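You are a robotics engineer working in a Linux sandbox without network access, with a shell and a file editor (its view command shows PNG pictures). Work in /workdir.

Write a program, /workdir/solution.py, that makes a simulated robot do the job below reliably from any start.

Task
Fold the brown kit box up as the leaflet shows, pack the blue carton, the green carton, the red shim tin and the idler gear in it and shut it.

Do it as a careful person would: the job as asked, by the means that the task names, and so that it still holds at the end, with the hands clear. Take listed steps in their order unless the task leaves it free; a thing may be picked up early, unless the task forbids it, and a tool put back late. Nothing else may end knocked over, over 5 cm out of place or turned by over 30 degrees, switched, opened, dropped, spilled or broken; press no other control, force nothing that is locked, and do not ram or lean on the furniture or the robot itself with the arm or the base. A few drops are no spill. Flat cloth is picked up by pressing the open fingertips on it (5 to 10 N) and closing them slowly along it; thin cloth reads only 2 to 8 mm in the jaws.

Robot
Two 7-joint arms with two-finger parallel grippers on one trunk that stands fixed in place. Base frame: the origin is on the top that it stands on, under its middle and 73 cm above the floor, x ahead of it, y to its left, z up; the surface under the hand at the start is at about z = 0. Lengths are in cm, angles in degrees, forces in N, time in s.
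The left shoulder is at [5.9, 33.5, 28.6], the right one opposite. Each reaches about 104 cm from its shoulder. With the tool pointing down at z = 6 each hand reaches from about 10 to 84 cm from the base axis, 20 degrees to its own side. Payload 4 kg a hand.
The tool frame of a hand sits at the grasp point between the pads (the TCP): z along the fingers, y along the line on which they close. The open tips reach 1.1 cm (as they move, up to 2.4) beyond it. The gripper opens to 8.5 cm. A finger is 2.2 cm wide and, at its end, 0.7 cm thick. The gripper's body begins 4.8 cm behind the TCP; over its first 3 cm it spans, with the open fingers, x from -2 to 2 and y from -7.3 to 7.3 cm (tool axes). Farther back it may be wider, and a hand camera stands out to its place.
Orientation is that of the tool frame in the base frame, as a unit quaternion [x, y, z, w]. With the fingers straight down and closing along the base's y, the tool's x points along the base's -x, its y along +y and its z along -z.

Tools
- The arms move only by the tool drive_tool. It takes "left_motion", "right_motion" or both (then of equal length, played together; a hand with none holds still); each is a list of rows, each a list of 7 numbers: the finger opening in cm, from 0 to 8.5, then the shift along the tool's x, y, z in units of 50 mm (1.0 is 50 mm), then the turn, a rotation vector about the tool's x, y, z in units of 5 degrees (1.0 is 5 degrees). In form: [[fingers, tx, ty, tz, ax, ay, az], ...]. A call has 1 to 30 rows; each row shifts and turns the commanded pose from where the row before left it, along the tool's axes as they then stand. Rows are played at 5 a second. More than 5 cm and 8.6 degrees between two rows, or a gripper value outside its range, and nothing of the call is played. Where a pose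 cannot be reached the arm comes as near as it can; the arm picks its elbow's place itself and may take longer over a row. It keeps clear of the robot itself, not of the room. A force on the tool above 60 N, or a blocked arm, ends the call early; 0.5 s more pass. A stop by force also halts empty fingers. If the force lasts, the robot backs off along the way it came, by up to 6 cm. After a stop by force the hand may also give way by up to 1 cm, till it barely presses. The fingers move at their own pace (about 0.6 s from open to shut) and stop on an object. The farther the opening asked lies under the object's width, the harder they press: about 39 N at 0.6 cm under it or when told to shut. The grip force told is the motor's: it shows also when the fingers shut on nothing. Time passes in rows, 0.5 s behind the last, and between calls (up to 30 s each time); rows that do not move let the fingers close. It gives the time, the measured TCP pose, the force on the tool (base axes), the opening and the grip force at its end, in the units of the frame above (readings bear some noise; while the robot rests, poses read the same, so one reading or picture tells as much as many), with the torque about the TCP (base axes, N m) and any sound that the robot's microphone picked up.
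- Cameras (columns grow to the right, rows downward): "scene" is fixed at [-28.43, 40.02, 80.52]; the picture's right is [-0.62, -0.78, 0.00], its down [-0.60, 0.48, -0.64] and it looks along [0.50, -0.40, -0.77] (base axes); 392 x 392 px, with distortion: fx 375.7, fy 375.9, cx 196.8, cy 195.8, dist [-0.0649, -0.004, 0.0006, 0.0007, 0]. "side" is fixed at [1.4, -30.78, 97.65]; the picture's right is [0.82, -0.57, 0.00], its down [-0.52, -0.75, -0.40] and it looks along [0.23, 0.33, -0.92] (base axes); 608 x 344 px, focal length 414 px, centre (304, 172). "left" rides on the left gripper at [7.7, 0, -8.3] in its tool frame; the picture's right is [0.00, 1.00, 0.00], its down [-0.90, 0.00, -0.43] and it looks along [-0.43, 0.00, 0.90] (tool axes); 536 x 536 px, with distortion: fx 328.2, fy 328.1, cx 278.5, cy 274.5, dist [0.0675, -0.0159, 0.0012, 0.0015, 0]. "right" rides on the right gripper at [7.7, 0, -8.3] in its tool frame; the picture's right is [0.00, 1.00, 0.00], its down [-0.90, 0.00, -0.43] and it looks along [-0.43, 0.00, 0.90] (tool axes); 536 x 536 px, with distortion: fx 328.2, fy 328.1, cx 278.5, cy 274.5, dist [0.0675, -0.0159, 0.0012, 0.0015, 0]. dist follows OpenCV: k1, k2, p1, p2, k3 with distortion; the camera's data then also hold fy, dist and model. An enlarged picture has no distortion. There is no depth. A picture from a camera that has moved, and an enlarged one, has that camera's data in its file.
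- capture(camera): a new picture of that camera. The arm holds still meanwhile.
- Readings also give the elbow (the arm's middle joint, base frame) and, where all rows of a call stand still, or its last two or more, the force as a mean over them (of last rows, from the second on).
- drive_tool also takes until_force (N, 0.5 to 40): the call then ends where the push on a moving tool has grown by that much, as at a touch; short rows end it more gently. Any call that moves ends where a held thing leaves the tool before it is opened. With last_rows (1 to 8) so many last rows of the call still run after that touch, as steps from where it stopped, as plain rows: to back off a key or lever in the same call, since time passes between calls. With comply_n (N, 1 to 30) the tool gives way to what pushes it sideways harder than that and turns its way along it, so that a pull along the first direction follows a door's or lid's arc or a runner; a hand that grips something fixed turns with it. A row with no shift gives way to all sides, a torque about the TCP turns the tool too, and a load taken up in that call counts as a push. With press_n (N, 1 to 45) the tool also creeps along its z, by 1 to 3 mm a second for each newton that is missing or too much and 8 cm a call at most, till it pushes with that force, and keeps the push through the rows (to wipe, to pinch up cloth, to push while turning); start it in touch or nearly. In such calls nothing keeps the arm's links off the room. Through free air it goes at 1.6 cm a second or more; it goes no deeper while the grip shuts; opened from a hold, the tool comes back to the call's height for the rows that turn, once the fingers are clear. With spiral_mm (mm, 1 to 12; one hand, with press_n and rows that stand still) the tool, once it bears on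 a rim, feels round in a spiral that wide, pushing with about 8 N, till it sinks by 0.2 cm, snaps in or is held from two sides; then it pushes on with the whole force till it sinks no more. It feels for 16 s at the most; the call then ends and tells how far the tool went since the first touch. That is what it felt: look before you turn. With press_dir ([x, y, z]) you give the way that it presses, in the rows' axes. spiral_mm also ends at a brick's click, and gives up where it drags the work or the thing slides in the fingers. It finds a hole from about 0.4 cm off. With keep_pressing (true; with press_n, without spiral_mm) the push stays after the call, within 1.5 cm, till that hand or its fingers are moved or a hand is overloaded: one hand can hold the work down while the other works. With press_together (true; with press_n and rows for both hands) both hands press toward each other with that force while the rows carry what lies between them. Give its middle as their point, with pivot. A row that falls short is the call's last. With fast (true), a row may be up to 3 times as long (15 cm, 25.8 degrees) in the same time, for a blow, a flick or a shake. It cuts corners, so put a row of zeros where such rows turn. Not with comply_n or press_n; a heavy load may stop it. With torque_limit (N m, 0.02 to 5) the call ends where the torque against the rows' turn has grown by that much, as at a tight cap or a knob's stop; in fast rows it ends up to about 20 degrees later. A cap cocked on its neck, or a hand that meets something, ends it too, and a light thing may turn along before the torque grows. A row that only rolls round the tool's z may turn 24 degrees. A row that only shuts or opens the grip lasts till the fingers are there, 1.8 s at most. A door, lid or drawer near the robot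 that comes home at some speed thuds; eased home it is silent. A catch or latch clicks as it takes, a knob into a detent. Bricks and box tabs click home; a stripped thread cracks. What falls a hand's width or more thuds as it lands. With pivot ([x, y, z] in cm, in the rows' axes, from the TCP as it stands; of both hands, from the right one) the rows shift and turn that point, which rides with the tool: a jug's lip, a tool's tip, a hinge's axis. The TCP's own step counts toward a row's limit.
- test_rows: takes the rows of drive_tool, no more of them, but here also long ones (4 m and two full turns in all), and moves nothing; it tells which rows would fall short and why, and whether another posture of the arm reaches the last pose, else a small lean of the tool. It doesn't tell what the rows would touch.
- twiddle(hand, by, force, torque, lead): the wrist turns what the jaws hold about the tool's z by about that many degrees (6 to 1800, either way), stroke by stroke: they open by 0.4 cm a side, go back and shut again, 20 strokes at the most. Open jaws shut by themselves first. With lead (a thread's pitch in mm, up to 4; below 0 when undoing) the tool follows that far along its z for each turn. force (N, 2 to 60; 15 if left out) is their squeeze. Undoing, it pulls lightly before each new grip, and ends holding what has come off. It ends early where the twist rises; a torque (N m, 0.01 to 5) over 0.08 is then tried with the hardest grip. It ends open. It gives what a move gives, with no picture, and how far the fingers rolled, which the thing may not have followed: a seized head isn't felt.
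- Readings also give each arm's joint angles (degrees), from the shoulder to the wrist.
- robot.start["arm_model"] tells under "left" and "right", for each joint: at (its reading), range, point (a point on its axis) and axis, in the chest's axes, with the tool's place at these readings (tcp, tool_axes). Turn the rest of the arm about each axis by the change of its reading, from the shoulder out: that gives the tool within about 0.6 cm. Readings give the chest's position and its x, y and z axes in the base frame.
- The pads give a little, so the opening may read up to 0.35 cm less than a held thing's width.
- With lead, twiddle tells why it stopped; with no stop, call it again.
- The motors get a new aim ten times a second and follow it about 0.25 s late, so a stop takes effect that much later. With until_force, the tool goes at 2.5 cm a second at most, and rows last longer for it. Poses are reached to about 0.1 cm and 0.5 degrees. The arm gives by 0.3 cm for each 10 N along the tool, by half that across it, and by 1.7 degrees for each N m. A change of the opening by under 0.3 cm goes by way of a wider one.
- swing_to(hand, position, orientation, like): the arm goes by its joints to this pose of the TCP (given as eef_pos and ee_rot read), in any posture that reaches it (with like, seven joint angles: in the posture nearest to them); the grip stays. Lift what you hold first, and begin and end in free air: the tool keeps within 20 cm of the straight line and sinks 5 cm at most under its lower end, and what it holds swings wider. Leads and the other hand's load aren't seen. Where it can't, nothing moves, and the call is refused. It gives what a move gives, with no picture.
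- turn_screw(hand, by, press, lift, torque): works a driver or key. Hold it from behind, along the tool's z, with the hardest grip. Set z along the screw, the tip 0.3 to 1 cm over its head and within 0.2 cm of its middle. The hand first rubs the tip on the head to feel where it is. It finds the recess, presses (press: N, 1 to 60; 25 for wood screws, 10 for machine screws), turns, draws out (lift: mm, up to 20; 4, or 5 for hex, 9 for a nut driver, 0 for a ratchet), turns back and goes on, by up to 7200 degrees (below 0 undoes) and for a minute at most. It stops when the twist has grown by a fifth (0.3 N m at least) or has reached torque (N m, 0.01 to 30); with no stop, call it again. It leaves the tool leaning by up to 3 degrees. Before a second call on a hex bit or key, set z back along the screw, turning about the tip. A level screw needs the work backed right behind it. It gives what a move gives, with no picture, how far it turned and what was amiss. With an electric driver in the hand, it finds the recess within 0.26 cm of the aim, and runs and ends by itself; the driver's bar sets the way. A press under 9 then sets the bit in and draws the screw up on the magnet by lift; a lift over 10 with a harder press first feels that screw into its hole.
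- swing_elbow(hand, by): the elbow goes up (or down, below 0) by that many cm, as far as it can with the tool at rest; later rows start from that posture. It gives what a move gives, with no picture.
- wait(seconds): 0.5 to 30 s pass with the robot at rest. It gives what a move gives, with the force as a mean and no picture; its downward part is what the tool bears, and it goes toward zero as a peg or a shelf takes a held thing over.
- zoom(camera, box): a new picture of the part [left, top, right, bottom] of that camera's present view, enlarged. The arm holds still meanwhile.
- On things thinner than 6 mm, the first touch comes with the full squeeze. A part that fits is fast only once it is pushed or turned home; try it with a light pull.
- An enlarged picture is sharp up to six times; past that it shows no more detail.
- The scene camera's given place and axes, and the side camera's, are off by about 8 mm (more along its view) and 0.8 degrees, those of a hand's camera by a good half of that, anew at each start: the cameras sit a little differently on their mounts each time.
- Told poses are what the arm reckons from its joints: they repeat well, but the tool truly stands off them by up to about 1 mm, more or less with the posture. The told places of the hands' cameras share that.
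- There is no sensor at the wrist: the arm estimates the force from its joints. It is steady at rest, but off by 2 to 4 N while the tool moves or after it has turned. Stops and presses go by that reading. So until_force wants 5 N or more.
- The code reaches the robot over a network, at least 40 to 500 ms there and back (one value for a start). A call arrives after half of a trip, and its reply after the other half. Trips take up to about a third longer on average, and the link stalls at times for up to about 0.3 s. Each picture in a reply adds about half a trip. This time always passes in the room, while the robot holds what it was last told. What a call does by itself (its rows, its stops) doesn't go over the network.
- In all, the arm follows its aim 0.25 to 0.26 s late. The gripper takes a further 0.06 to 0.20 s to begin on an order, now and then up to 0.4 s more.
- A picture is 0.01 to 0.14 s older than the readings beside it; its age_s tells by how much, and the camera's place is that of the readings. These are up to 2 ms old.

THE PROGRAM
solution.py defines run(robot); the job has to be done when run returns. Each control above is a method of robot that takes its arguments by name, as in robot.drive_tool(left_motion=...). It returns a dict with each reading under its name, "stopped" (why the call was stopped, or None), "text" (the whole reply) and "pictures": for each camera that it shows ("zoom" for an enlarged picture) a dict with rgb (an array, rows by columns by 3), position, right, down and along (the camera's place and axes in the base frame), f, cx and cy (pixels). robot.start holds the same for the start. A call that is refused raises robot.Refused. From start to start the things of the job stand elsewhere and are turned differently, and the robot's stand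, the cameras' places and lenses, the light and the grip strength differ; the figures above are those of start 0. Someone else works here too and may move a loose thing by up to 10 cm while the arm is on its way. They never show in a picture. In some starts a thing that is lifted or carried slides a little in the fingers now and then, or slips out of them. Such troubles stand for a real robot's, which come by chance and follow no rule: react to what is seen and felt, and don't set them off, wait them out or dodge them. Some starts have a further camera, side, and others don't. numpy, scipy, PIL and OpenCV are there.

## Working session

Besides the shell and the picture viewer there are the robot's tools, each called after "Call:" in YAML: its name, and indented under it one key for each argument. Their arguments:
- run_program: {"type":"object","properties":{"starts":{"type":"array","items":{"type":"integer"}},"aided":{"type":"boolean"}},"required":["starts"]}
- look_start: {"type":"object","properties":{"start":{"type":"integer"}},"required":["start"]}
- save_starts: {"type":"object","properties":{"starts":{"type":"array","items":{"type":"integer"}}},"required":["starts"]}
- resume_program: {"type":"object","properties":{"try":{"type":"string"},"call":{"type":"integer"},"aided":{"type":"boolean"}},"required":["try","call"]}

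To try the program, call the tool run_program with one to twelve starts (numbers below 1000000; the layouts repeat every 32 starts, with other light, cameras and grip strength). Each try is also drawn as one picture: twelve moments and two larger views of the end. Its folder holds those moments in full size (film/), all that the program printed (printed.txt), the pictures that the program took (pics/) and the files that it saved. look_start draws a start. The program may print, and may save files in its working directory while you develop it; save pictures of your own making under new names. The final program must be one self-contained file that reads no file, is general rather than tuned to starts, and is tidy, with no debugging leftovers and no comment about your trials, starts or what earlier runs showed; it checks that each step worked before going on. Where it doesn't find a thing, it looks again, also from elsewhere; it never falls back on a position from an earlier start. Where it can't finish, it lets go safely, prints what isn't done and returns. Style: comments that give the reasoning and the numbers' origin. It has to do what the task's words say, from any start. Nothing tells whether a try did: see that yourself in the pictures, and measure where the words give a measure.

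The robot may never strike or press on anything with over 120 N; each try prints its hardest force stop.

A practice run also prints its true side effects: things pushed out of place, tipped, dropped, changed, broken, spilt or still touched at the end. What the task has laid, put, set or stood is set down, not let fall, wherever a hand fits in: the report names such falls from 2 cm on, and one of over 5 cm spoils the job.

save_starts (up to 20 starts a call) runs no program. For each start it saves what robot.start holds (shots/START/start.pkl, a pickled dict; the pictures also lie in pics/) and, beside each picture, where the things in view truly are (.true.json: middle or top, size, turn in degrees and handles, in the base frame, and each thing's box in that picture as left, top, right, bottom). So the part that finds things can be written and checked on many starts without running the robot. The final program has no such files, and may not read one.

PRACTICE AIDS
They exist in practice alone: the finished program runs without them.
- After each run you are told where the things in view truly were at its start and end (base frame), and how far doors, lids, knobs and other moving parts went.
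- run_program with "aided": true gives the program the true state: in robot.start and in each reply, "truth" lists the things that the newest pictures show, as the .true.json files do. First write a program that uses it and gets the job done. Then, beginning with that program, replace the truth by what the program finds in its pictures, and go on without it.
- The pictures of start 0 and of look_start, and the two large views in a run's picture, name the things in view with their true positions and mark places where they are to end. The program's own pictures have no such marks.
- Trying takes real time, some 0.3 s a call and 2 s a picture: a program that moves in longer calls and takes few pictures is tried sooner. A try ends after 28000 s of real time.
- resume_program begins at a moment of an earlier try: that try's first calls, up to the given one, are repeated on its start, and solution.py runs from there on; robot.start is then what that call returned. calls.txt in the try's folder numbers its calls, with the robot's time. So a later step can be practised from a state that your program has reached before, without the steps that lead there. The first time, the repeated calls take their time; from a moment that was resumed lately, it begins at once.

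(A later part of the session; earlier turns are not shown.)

```bash
cd /workdir; ls; cat dev/lib0.py
```

```text
dev
lg
pics
runs
shots
solution.py
start0
tab.py
v
vw
import numpy as np, pickle, time
from scipy.spatial.transform import Rotation as Rot
A=np.array
def print(*a):
    with open('log.txt','a') as fh: fh.write(' '.join(str(x) for x in a)+'\n')
def rv(axis,deg):
    a=A(axis,float); return Rot.from_rotvec(a/np.linalg.norm(a)*np.radians(deg)).as_matrix()
DOWN=np.diag([-1.,1.,-1.])
def f(v,n=2): return np.round(A(v,float),n).tolist()
class Halt(Exception): pass
class Bot:
    def __init__(s,robot):
        s.r=robot; s.last=robot.start; s.T={}; s.gap={h:min(8.5,robot.start[h+'_finger_gap']) for h in('left','right')}
        s.cmd={h:s.pose(h) for h in('left','right')}; s.take(robot.start)
    def take(s,r):
        if 'left_eef_pos' in r: s.last=r
        s.fresh=[]
        for l in r['text'].split('\n'):
            if not l.startswith(('t:','left_','right_','chest','left joints','right joints','stopped in','stops so')) and 'times; it' not in l: print('  NOTE',l[:400])
        for t in r.get('truth') or []:
            n=t['name'].replace('brown kit box','').strip() or 'box'; s.T[n]=t; s.fresh.append(n)
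        return r
    def pose(s,h): return A(s.last[h+'_eef_pos']),Rot.from_quat(s.last[h+'_ee_rot']).as_matrix()
    def force(s,h): return A(s.last[h+'_ft_force'])
    def go(s,left=None,right=None,step=4.5,turn=8,hold=0,**kw):
        """waypoints (p,R,gap) per hand"""
        W={h:w for h,w in(('left',left),('right',right)) if w}
        n=max(len(w) for w in W.values()); rows={h:[] for h in W}
        cur={h:(*s.cmd[h],s.gap[h]) for h in W}
        for i in range(n):
            k=1; tg={}
            for h,w in W.items():
                p,R,g=w[min(i,len(w)-1)]; p0,R0,g0=cur[h]
                p=p0 if p is None else A(p,float); R=R0 if R is None else R; g=g0 if g is None else g
                w_=Rot.from_matrix(R0.T@R).as_rotvec(); tg[h]=(p,R,g,w_)
                k=max(k,int(np.ceil(np.linalg.norm(p-p0)/step-1e-6)),int(np.ceil(np.degrees(np.linalg.norm(w_))/turn-1e-6)))
            for h in W:
                p0,R0,g0=cur[h]; p,R,g,w_=tg[h]
                for j in range(k):
                    Rj=R0@Rot.from_rotvec(w_*j/k).as_matrix()
                    rows[h].append([float(g0+(g-g0)*(j+1)/k),*(Rj.T@(p-p0)/k/5).tolist(),*(np.degrees(w_)/k/5).tolist()])
                cur[h]=(p,R,g)
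        for h in W: rows[h]+=[[float(cur[h][2]),0,0,0,0,0,0]]*hold
        N=len(next(iter(rows.values())))
        for a in range(0,N,30):
            r=s.take(s.r.drive_tool(**{h+'_motion':rows[h][a:a+30] for h in W},**kw))
            if r['stopped'] or 'out of reach' in r['text']:
                print('  STOP',str(r['stopped'])[:110])
                if 'as was asked' not in str(r['stopped']): raise Halt()
                for h in W: s.cmd[h]=s.pose(h); s.gap[h]=rows[h][min(a+29,N-1)][0]
                return r
        for h in W:
            s.cmd[h]=cur[h][:2]; s.gap[h]=cur[h][2]
            if 'press_n' in kw or 'comply_n' in kw: s.cmd[h]=s.pose(h)
        return r
    def show(s,tag,hs=('left','right')):
        print(tag,'t',s.last['t'],*[f"{h[0]}: {f(s.pose(h)[0])} d{f(s.pose(h)[0]-s.cmd[h][0])} F{f(s.force(h),1)} g{s.last[h+'_finger_gap']}" for h in hs])
    def look(s,cam='side',box=None):
        r=s.take(s.r.zoom(camera=cam,box=box) if box else s.r.capture(camera=cam))
        b=s.T['box']
        return r
    def zoom_at(s,cam,p,w):
        s.C=getattr(s,'C',None) or dict(s.r.start['pictures'])
        if cam not in s.C: s.C[cam]=s.r.capture(camera=cam)['pictures'][cam]
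        c=s.C[cam]; d=A(p)-c['position']; z=d@c['along']
        x=c['cx']+c['f']*(d@c['right'])/z; y=c['cy']+c['f']*(d@c['down'])/z; H,Wd=c['rgb'].shape[:2]
        hh=c['f']*w/2/z; hw=hh*Wd/H
        x=np.clip(x,hw,Wd-hw); y=np.clip(y,hh,H-hh)
        return s.look(cam,[int(x-hw),int(y-hh),int(x+hw),int(y+hh)])
    def tr(s,tag=''):
        b=s.T['box']
        print('   ',tag,'box',b['centre'],b['yaw'],b.get('tilt'),' '.join(f"{''.join(w[0] for w in n.split()) if n!='lid' else n}={s.T[n]['now']}" for n in s.fresh if 'now' in s.T[n] and abs(s.T[n]['now'])>.5))
def unit(v): v=A(v,float); return v/np.linalg.norm(v)
def ori(z,x):
    z=unit(z); x=unit(A(x,float)-z*(z@A(x,float))); return np.stack([x,np.cross(z,x),z],1)
def sd(a): return np.sin(np.radians(a))
def cd(a): return np.cos(np.radians(a))
class Frame:
    def __init__(s,b):
        T=b.T; s.c=A([*T['box']['centre'][:2],0.]); a=np.radians(T['box']['yaw']+90)
        s.M=rv([0,0,1],np.degrees(a))
    def w(s,p,R,g=0,off=(0,0,2.39)):
        """pose with the tool point off at box point p"""
        R=s.M@R; return (s.c+s.M@A(p,float)-R@A(off,float),R,g)
    def loc(s,pose,off=(0,0,2.39)): return s.M.T@(pose[0]+pose[1]@A(off,float)-s.c)

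class Arm:
    def __init__(s,start,h):
        m=start['arm_model'][h]; s.at=A(m['at']); s.rng=A(m['range']); s.pt=A(m['point'])+start['chest position']; s.ax=A(m['axis'])
        s.ax/=np.linalg.norm(s.ax,axis=1)[:,None]
        s.p0=A(m['tcp'])+start['chest position']; s.R0=A(m['tool_axes']).T
    def fk(s,q):
        R=np.eye(3); t=np.zeros(3); pts=[]; axs=[]
        E=Rot.from_rotvec(s.ax*np.radians(A(q)-s.at)[:,None]).as_matrix()
        for i in range(7):
            pts.append(R@s.pt[i]+t); axs.append(R@s.ax[i]); t=R@(s.pt[i]-E[i]@s.pt[i])+t; R=R@E[i]
        return R@s.p0+t,R@s.R0,A(pts),A(axs)
    def ik(s,p,R,q,n=60):
        q=A(q,float)
        for _ in range(n):
            p1,R1,P,X=s.fk(q); e=np.r_[(p-p1)/30,Rot.from_matrix(R@R1.T).as_rotvec()]
            J=np.r_[np.cross(X,p1-P).T/30,X.T,[[0,0,.3,0,0,0,0]]]; e=np.r_[e,-.3*np.radians(q[2])]
            d=np.linalg.solve(J.T@J+1e-4*np.eye(7),J.T@e); q+=np.degrees(d)*min(1,.4/max(abs(d).max(),1e-9))
            if abs(d).max()<1e-4: break
        return (q+180)%360-180
def ready(b):
    for h,sg in(('left',1),('right',-1)):
        a=Arm(b.r.start,h); p=A([36.,sg*20,22]); R=ori([0,0,-1],[1,0,0])
        q=a.ik(p,R,[25,20,0,100,0,60,0])
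        b.take(b.r.swing_to(hand=h,position=p.tolist(),orientation=Rot.from_matrix(R).as_quat().tolist(),like=q.tolist()))
        b.cmd[h]=(p,R); print(h,f(q,0),b.last[h+'_joint angles'])
def run(robot):
    b=Bot(robot)
    try: main(b)
    except Halt: print('HALT'); b.show('halt'); print(b.last['left_joint angles'],b.last['right_joint angles'])
class Box(Frame):
    def __init__(s,b):
        T=b.T; s.c=A([*T['box']['centre'][:2],0.]); s.M=rv([0,0,1],T['box']['yaw']-90)
HAND={1:'left',-1:'right'}
def lean(x=0,y=0,yaw=0):
    """wrist displaced toward +X by x degrees, +Y by y degrees"""
    return rv([1,0,0],-y)@rv([0,1,0],x)@rv([0,0,1],yaw)@np.diag([1.,-1,-1])
def mv(b,s,w,**k): return b.go(**{HAND[s]:w},**k)
def mv2(b,s,w,o,**k): return b.go(**{HAND[s]:w,HAND[-s]:o},**k)
def snap(b,p=None,w=30,cams=('scene',)):
    p=b.T['box']['centre'] if p is None else p
    for c in cams: b.zoom_at(c,p,w)
def rep(b,B,t,s=None):
    T=b.T
    print(f"{t} t{b.last['t']}",*[f"{HAND[k][0]}{f(B.loc(b.pose(HAND[k])),1)}F{f(b.force(HAND[k]),0)}".replace(', ',',').replace('.0,',',') for k in ([s] if s else [1,-1])],
      str(T['box']['centre']).replace(', ',','),int(T['box']['yaw']),T['box']['tilt'] or '',' '.join(f"{''.join(w[0] for w in n.split()) if n!='lid' else n}={T[n]['now']:.0f}" for n in sorted(b.fresh) if "now" in T[n] and abs(T[n]["now"]-SEEN.get(n,0))>1.5 and not SEEN.update({n:T[n]["now"]})))
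def tipz(g): return float(np.interp(g,[0,1,2,3,4,5,6,7,8,8.5],[2.39,2.39,2.38,2.33,2.22,2.07,1.87,1.61,1.29,1.1]))
SEEN={}
```

```bash
cd /workdir; cat dev/steps.py; echo -------; cat dev/roll_ok.py; echo ------; cat dev/e6.py; echo ------; cat dev/e9.py; cat lg vw
```

```text
def hold_and(b,B,s,w,at=(0,2),deep=.7):
    H=lean(y=-s*20); x,y=at
    mv2(b,s,w,[B.w([x,-s*y,6],H),B.w([x,-s*y,1.2],H)])
    mv(b,-s,[B.w([x,-s*y,.5-deep-.3],H)],step=.4)
def side(b,s,seq):
    B=Box(b); D=lean(); W=lambda y,z:B.w([0,s*(y+.65),z],D)
    hold_and(b,B,s,[W(14.1,6),W(14.1,1)])
    mv(b,s,[W(14,-.03),W(12.85,-.03)],step=.35)
    mv(b,s,[W(9.15+r*cd(a),r*sd(a)) for a,r in ((4,3.7),(8,3.6),(14,3.5),(20,3.4),(28,3.4),(36,3.4),(45,3.4))]); rep(b,B,'lift',s)
    r=3.6; arc=lambda k:W(9.15+r*cd(k)+.15*sd(k),.15+r*sd(k)-.15*cd(k))
    for top,wait in seq:
        mv(b,s,[arc(k) for k in np.linspace(55,top,8)],hold=int(wait*5)); rep(b,B,f'over{top} {wait}',s)
        mv(b,s,[arc(k) for k in np.linspace(top,60,6)[1:]]); rep(b,B,'rel',s)
    mv(b,s,[W(11.5,6)])
def ear(b,s,e=1,top=135,wait=2):
    B=Box(b); D=lean()
    W=lambda a,z,r=3.8:B.w([e*(6.6+r*cd(a)+1.1*sd(a)),s*(9.3-r*sd(a)+.65*cd(a)),z],D)
    mv(b,s,[W(-45,6),W(-45,1.5)])
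    mv(b,s,[W(a,1.5) for a in np.linspace(-20,top,8)],hold=wait*5); rep(b,B,'ear',s)
    mv(b,s,[W(100,1.5),W(70,2),W(70,7)]); rep(b,B,'rel',s)
def up(b,s,h=6): mv(b,s,[(b.cmd[HAND[s]][0]+[0,0,h],None,None)])
def free(b,s,h=5):
    mv(b,s,[(b.cmd[HAND[s]][0]+[0,0,h],None,None)],hold=2); b.cmd[HAND[s]]=b.pose(HAND[s])
def e2(a): return A([cd(a),sd(a)])
def chain(fw,th,r):
    wt=min(th-12,90); ph=fw+th
    H1=A([6.9,.15])+4.35*e2(fw); H2=H1+.65*e2(fw+wt)
    return H1,H2+r*e2(ph)+.15*e2(ph-90)
def hold(b,B,s,at,H,w=None,deep=1.):
    """hand s presses at box point, while the other goes through w"""
    off=min(((x,y,2.39) for x in(-1.1,1.1) for y in(-.65,.65)),key=lambda o:(H@A(o))[2]); dz=(H@(A(off)-[0,0,2.39]))[2]
    p=[B.w([*at,7],H),B.w([*at,.9-dz],H)]
    mv2(b,s,p,w) if w else mv(b,s,p)
    mv(b,s,[B.w([*at,.3-dz-deep],H)],step=.4)
def backear(b,s,top=135,wait=1):
    B=Box(b); D=lean(yaw=s*90); e=-1
    W=lambda a,z,r=3.8:B.w([e*(6.6+r*cd(a)+1.3*sd(a)),s*(9.3-r*sd(a)+1.1*cd(a)),z],D)
    hold(b,B,-s,(-1,-s*2),lean(x=10,y=-s*18,yaw=-s*90),[W(-50,7),W(-50,1.5)])
    mv(b,s,[W(a,1.5) for a in np.linspace(-20,top,8)],hold=wait*5); rep(b,B,'ear',s)
    mv(b,s,[W(100,1.5),W(70,2),W(70,7)]); free(b,-s,8); rep(b,B,'rel',s)
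def carry(b,s,x,y,yaw=0):
    B=Box(b); W=lambda z,g:B.w([6.6,0,z],lean(yaw=s*90),g)
    mv(b,s,[W(7,3),W(1.5,3)]); mv(b,s,[W(1.5,0)],hold=2)
    B.c=A([x,y,0.]); B.M=rv([0,0,1],yaw)
    mv(b,s,[W(1.5,0)],step=2); mv(b,s,[W(1.5,3)],hold=2); mv(b,s,[W(8,3)],hold=1); b.cmd[HAND[s]]=b.pose(HAND[s]); rep(b,B,'carried',s)
def lidup(b,s):
    B=Box(b); N=A([7.05,0,0])
    def W(t,z=1,g=0):
        Q=rv([0,1,0],t); return B.w(N+Q@(A([6.6,0,z])-N),Q@lean(yaw=s*90),g)
    def F(t,psi,dx=0,dz=-2.5,g=8):
        x,z=A([7.05,.15])+13.95*A([-cd(t),sd(t)])+20.5*A([-cd(psi),sd(psi)])
        return B.w([x+dx,-s*3,z+dz],lean(y=-s*15,yaw=-s*90),g,(0,s*g/2,tipz(g)))
    mv2(b,s,[W(0,8,3),W(0,8,3),W(0,1,3)],[B.w([-5,-s*12,20],lean(yaw=-s*90),8),F(40,40,-2,4)]); mv(b,s,[W(0)],hold=2)
    mv(b,s,[W(t) for t in np.linspace(5,40,8)]); rep(b,B,'tilted')
    mv(b,-s,[F(40,40,-2)])
    for U in ((0,.08,.16),(.24,.32,.4),(.5,.6,.7),(.8,.9,1)):
        mv2(b,s,[W(40-40*u) for u in U],[F(40-40*u,40+50*u) for u in U]); rep(b,B,U[-1])
    mv(b,-s,[F(0,90,-.1,-2.5,2),F(0,90,-.4,-5.5,2)],step=1)
    mv(b,-s,[F(0,90,-.4,-5.5,0)],hold=3); rep(b,B,f"pinch {b.last[HAND[-s]+'_finger_gap']}")
    mv(b,s,[W(0,1,3)],hold=2); free(b,s,7); rep(b,B,'off')
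    return B
def wing(b,B,s,x0=-7.3,z=12.5):
    """hand s folds its wing while the other holds the lid"""
    C=A([x0,s*8.7,z]); R=lean(y=s*14,yaw=s*90)
    def T(a,g,r=2.2,dz=0):
        Q=rv([0,0,1],-s*a); return B.w(C+Q@[0,s*r,dz],Q@R,g)
    mv(b,s,[T(0,3,6.5),T(0,3)]); mv(b,s,[T(0,0)],hold=2); rep(b,B,f"pinch {b.last[HAND[s]+'_finger_gap']}")
    for L in ((8,16,24),(32,40,48,56),(64,72,80,88,96,104,112)):
        mv(b,s,[T(a,0) for a in L]); rep(b,B,L[-1])
    mv(b,s,[T(104,1.2),T(80,1.2,2.4),T(56,1.2,2.4),T(50,1.2,6.5),T(0,2,6.5)]); rep(b,B,'rel')
    def S(x,y,back=.5): g=max(x+back,0); return B.w(C+[x,s*y,0],R,g,(-1.1,s*g/2,tipz(g)))
    mv(b,s,[S(2.2,5),S(2.2,2),S(2.2,0)],step=1); rep(b,B,'push90')
    mv(b,s,[S(2.1,-1),S(1.8,-2),S(1.3,-2.5),S(.9,-2.7)],step=1); rep(b,B,'push160')
    mv(b,s,[S(0,-2.8,0)],hold=5); rep(b,B,f"squeeze {b.last[HAND[s]+'_finger_gap']}"); snap(b,B.c+[-5,0,10],40)
-------
def main(b):
    B=Box(b); s=1
    W=lambda x,z,l=0,o=-1.1:B.w([x,0,z],lean(x=l),0,(o,0,2.39))
    free(b,-1); H=lean(x=-22,y=-20,yaw=-90)
    mv2(b,s,[W(17.5,6),W(17.5,.5)],[B.w([-3.5,0,5],H),B.w([-3.5,0,1.4],H)])
    mv(b,-s,[B.w([-3.5,0,0],H)],step=.4); rep(b,B,'held')
    for p in ((15,1.5),(13.5,2.5),(12,3.5),(11,4)):
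        mv(b,s,[W(*p)],step=.7); rep(b,B,p,s)
    for fw,th in((10,100),(30,95),(50,90),(70,85),(85,82),(90,82)):
        mv(b,s,[W(*chain(fw,th,3.7)[1])],step=.7); rep(b,B,f'{fw},{th}',s)
    snap(b,B.c+[5,0,3],24)
    for fw,th in((90,88),(90,105),(90,120),(90,135),(90,150),(90,165),(90,180),(90,190)):
        mv(b,s,[W(*chain(fw,th,3.2)[1],0,1.1)],step=.7); rep(b,B,f'{fw},{th}',s)
    snap(b,B.c+[5,0,3],24)
    mv(b,s,[W(5,1.5,0,1.1)],step=.7); rep(b,B,'back',s);snap(b,B.c+[5,0,3],24)
------
def main(b):
    side(b,1,((145,2),(145,4),(145,10))); up(b,-1); side(b,-1,((160,0),(175,0),(175,3))); ear(b,-1); up(b,1)
    B=Box(b); hold_and(b,B,1,[B.w([8,12,6],lean())]); ear(b,1); up(b,-1)
    B=Box(b); s=1
    R=lean(x=7,yaw=90); g=4.3
    W=lambda x,z:B.w([x,0,z],R,g,(0,g/2,tipz(g)))
    H=lean(x=-10,y=-20,yaw=-90)
    mv2(b,s,[B.w([17,8,7],lean(yaw=45)),W(17,6),W(17,1)],[B.w([-2,-4,7],H),B.w([-2,-4,1.2],H)])
    mv(b,-s,[B.w([-2,-4,-.2],H)],step=.4)
    mv(b,s,[W(16.8,.08),W(15.6,.08)],step=.35); rep(b,B,'push',s)
    for L in (((2,8.7),(4,8.6),(7,8.5),(10,8.4),(14,8.3),(18,8.15)),((22,8),(26,7.8)),((30,7.6),(35,7.3)),((42,7.1),(50,6.9))):
        mv(b,s,[W(6.9+r*cd(a),.08+r*sd(a)) for a,r in L]); rep(b,B,'lift',s)
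    snap(b,B.c+[5,0,3],24)
------
def main(b):
    backear(b,1,157); backear(b,-1,157)
    B=lidup(b,1)
    mv(b,1,[B.w([2,16,13],lean(y=14,yaw=90),3)])
    wing(b,B,1)
    mv(b,-1,[(None,None,3)],hold=2); mv(b,-1,[B.w([-7.3,-15,15],lean(y=-14,yaw=-90),3)]); rep(b,B,'swap')
    wing(b,B,-1)
    mv(b,1,[B.w([-6,7,12.5],lean(y=14,yaw=90),4),B.w([-6,15,14],lean(y=14,yaw=90),7)]); rep(b,B,'left off')
#!/bin/bash
d=$(ls -d /workdir/runs/* | tail -${2:-1} | head -1); echo $d; date +%T; cut -c1-${1:-220} $(find $d -name log.txt)
#!/bin/bash
cd /workdir; d=$(ls -d runs/* | tail -1); rm -f v/a.png; tail -1 $d/calls.txt; python3 dev/mont.py v/a.png ${1:-3} ${2:-450} $d/pics/*zoom.png
```

View /workdir/v/blank.png

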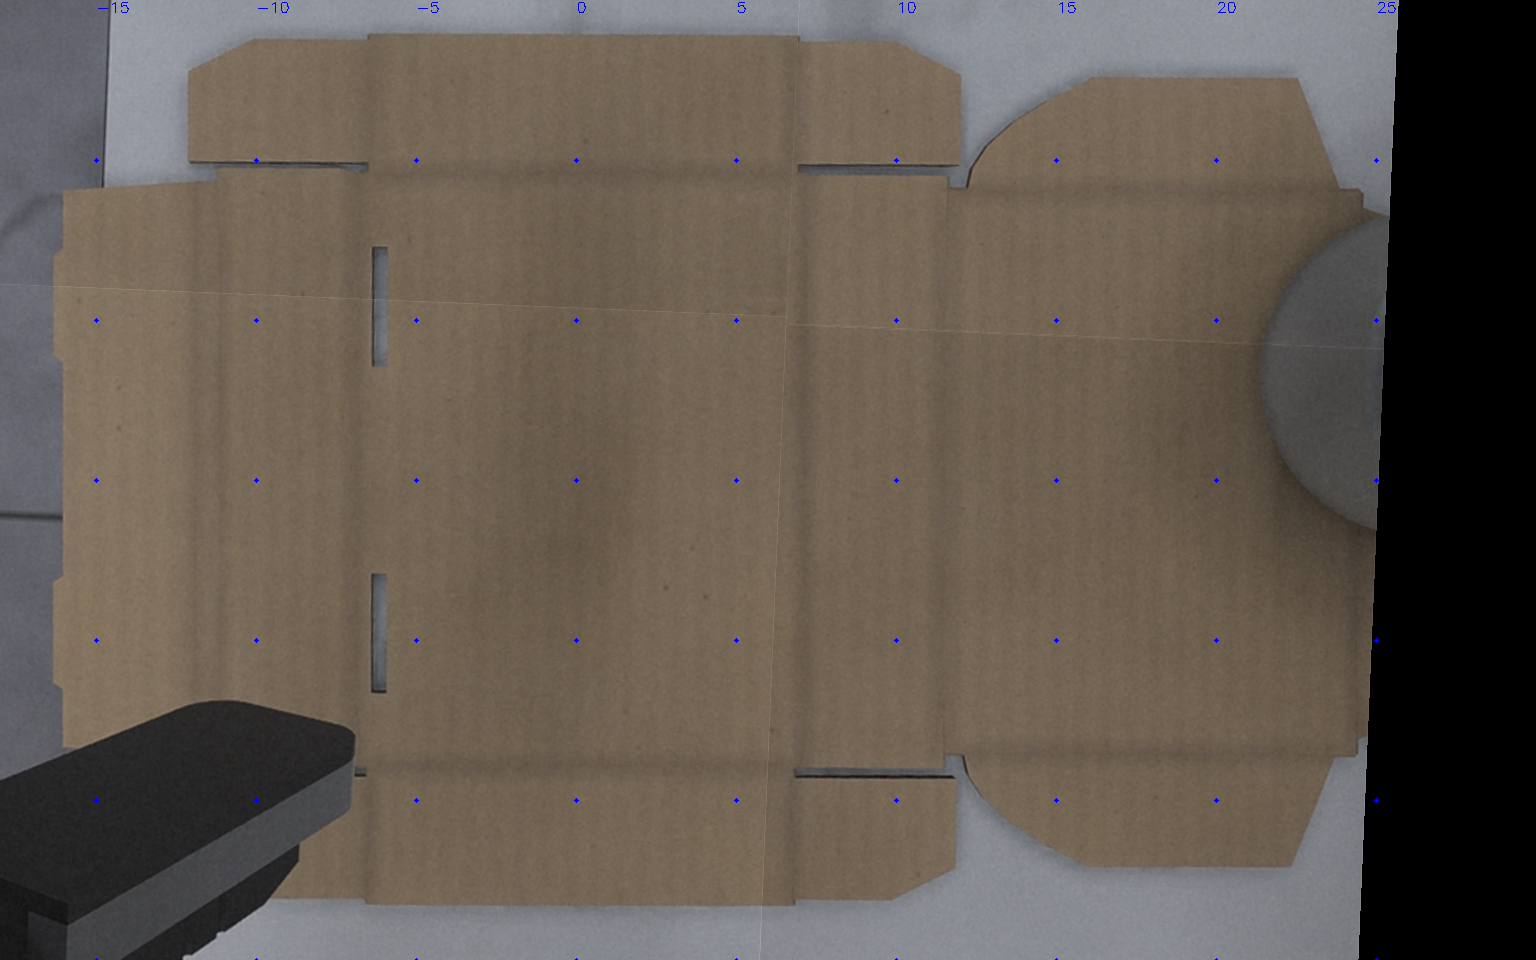

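```bash
cd /workdir; ls runs | tail -5; ls runs/030_start31 runs/030_start31/*; tail -50 runs/030_start31/calls.txt | cut -c1-100; ./lg; ls v
```

```text
026_start31
027_start31
028_start31
029_start31
030_start31
runs/030_start31/calls.txt
runs/030_start31/film.png
runs/030_start31/log.txt
runs/030_start31/printed.txt
runs/030_start31/solution.py

runs/030_start31:
calls.txt
film
film.png
log.txt
pics
printed.txt
solution.py

runs/030_start31/film:
00_197s.png
01_209s.png
02_209s.png
03_221s.png
04_232s.png
05_232s.png
06_246s.png
07_246s.png
08_256s.png
09_270s.png
10_270s.png
11_274s.png

runs/030_start31/pics:
193_scene.json
193_scene.png
194_zoom.json
194_zoom.png
114 189.2 s drive_tool
115 190.9 s drive_tool
116 192.3 s drive_tool
117 195.5 s drive_tool
118 196.8 s drive_tool
119 198.2 s drive_tool
120 200.5 s drive_tool
121 201.8 s drive_tool
122 205.8 s drive_tool
123 207.2 s drive_tool
124 208.6 s drive_tool
125 210.5 s drive_tool
126 211.9 s drive_tool
127 215.0 s drive_tool
128 216.6 s drive_tool
129 217.9 s drive_tool
130 220.5 s drive_tool
131 222.1 s drive_tool
132 224.3 s drive_tool
133 225.3 s drive_tool
134 226.5 s drive_tool
135 227.8 s drive_tool
136 229.0 s drive_tool
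137 230.2 s drive_tool
138 232.3 s drive_tool
139 233.7 s drive_tool
140 235.3 s drive_tool
141 236.7 s drive_tool
142 238.1 s drive_tool
143 239.6 s drive_tool
144 241.0 s drive_tool
145 242.3 s drive_tool
146 243.7 s drive_tool
147 245.6 s drive_tool
148 249.9 s drive_tool
149 251.9 s drive_tool
150 253.7 s drive_tool
151 255.5 s drive_tool
152 255.6 s capture
153 255.7 s zoom
154 257.3 s drive_tool
155 258.5 s drive_tool
156 259.5 s drive_tool
157 261.1 s drive_tool
158 262.3 s drive_tool
159 263.6 s drive_tool
160 265.6 s drive_tool
161 269.9 s drive_tool
162 271.9 s drive_tool
163 273.5 s drive_tool
/workdir/runs/030_start31
22:55:19
ear t205.8 l[-3.5,6.7,1.5]F[-1,2,-3.0] [32.9,1.4,0.2] 92  fw=89 iw=98 lbe=69 ls=91 rbe=161 rs=89 wt=81
rel t208.6 l[-9.1,6,7.0]F[-2,2,-3.0] [32.9,1.4,0.2] 92  rbe=88
ear t215.0 r[-3.7,-6.8,1.5]F[0,1,2.0] [32.9,1.4,0.2] 92  lbe=163
rel t217.9 r[-9.2,-6.1,7.0]F[1,1,1.0] [32.9,1.4,0.2] 92  lbe=87
tilted t224.3 l[7.3,0.1,1.1]F[-1,2,-2.0] r[-17.3,-2.6,25.3]F[1,0,2.0] [34.7,1.6,4.7] 92 40 
0.16 t226.5 l[7.3,-0.1,1.1]F[1,2,-2.0] r[-14.3,-2.7,19.6]F[-2,-1,2.0] [34.2,1.5,4.0] 92 34 lid=7
0.4 t227.8 l[7.1,0,1.1]F[-2,4,-3.0] r[-12,-2.7,20.1]F[-2,1,2.0] [33.7,1.5,3.1] 92 25 lid=14 lf=2
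0.7 t229.0 l[6.8,0.1,1.1]F[-0,3,-2.0] r[-7.9,-2.7,19.3]F[-3,-0,2.0] [33.1,1.5,1.8] 92 13 bw=51
1 t230.2 l[6.6,-0,1.0]F[0,2,-2.0] r[-2.9,-2.7,17.1]F[-1,-1,2.0] [32.9,1.4,0.3] 92 1 bw=81 lbe=89 lid=11
pinch 0.28 t233.7 l[6.6,-0,1.0]F[-1,2,-1.0] r[-7.3,-3,15.2]F[0,2,3.0] [32.9,1.4,0.2] 92  bw=83 lid=7 lf=0
off t236.7 l[6.6,0,8.0]F[-1,3,-2.0] r[-7.3,-3,15.2]F[0,1,3.0] [33.0,1.4,0.2] 92  
pinch 0.28 t241.0 l[-7.4,10.8,12.5]F[1,4,-1.0] r[-7.3,-3,15.2]F[-1,-1,2.0] [33.0,1.5,0.2] 92  
24 t242.3 l[-6.5,10.6,12.5]F[1,4,-4.0] r[-7.3,-3,15.2]F[-1,-0,2.0] [33.1,1.4,0.2] 92  bw=81 rlw=23
56 t243.7 l[-5.5,9.9,12.4]F[-2,6,-2.0] r[-7.3,-3.1,15.2]F[-0,-1,2.0] [33.2,1.3,0.2] 92  lid=8 rlw=55
112 t245.6 l[-5.3,7.9,12.4]F[-1,8,-3.0] r[-7.3,-3.1,15.2]F[-0,-2,2.0] [33.2,1.3,0.2] 92  rlw=111
rel t249.9 l[-7.4,15,12.4]F[-0,4,-2.0] r[-7.3,-3,15.2]F[1,-0,3.0] [33.2,1.4,0.2] 92  rlw=55
push90 t251.9 l[-6.5,9.7,12.1]F[0,6,-3.0] r[-7.4,-3.1,15.2]F[0,-2,3.0] [33.1,1.3,0.2] 92  rlw=93
push160 t253.7 l[-7.1,7,12.2]F[2,6,-2.0] r[-7.4,-3.2,15.1]F[-2,-4,2.0] [33.0,1.3,0.2] 93  rlw=159
squeeze 0.66 t255.5 l[-7.3,6.9,12.2]F[2,5,-2.0] r[-7.5,-3.1,15.1]F[-2,-1,2.0] [33.0,1.3,0.2] 92  rlw=172
swap t258.5 l[-7.4,6.8,12.1]F[-1,4,-3.0] r[-7.4,-15,15.0]F[-0,2,2.0] [32.9,1.2,0.2] 91  
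pinch 0.32 t261.1 l[-7.3,6.8,12.2]F[2,5,-3.0] r[-7.4,-10.9,12.5]F[-0,-1,2.0] [33.1,1.3,0.2] 92  
24 t262.3 l[-7.3,6.9,12.2]F[0,3,-1.0] r[-6.5,-10.7,12.5]F[-1,-0,3.0] [33.1,1.4,0.2] 93  llw=22
56 t263.6 l[-7.3,6.9,12.1]F[1,7,-3.0] r[-5.5,-9.9,12.5]F[-2,-4,4.0] [33.1,1.5,0.2] 93  llw=54
112 t265.6 l[-7.4,7,12.1]F[-0,8,-2.0] r[-5.4,-8,12.5]F[2,-5,2.0] [33.0,1.5,0.2] 93  llw=111
rel t269.9 l[-7.4,6.8,12.2]F[0,3,-2.0] r[-7.3,-15.1,12.5]F[1,2,2.0] [33.0,1.1,0.2] 91  llw=55
push90 t271.9 l[-7.4,7,12.1]F[-0,6,-3.0] r[-6.5,-9.9,12.2]F[1,-5,3.0] [32.8,0.9,0.2] 88  bw=79 llw=93
  STOP stopped in row 5 (right hand): the held thing left the tool; the commanded pose is now the measured one
HALT
halt t 273.5 l: [25.26, 9.41, 14.44] d[-0.08, 0.72, -0.11] F[0.1, 6.1, -1.0] g0.66 r: [26.34, -8.42, 14.51] d[-0.47, 0.73, 0.0] F[0.7, -3.3, 3.1] g1.85
[48.2, 9.1, 8.4, 135.4, -23.5, 28.6, -112.5] [-14.8, 34.7, -78.5, 129.2, -136.4, -40.8, 0.7]
a.png
blank.png
scenes.png
sides.png
```

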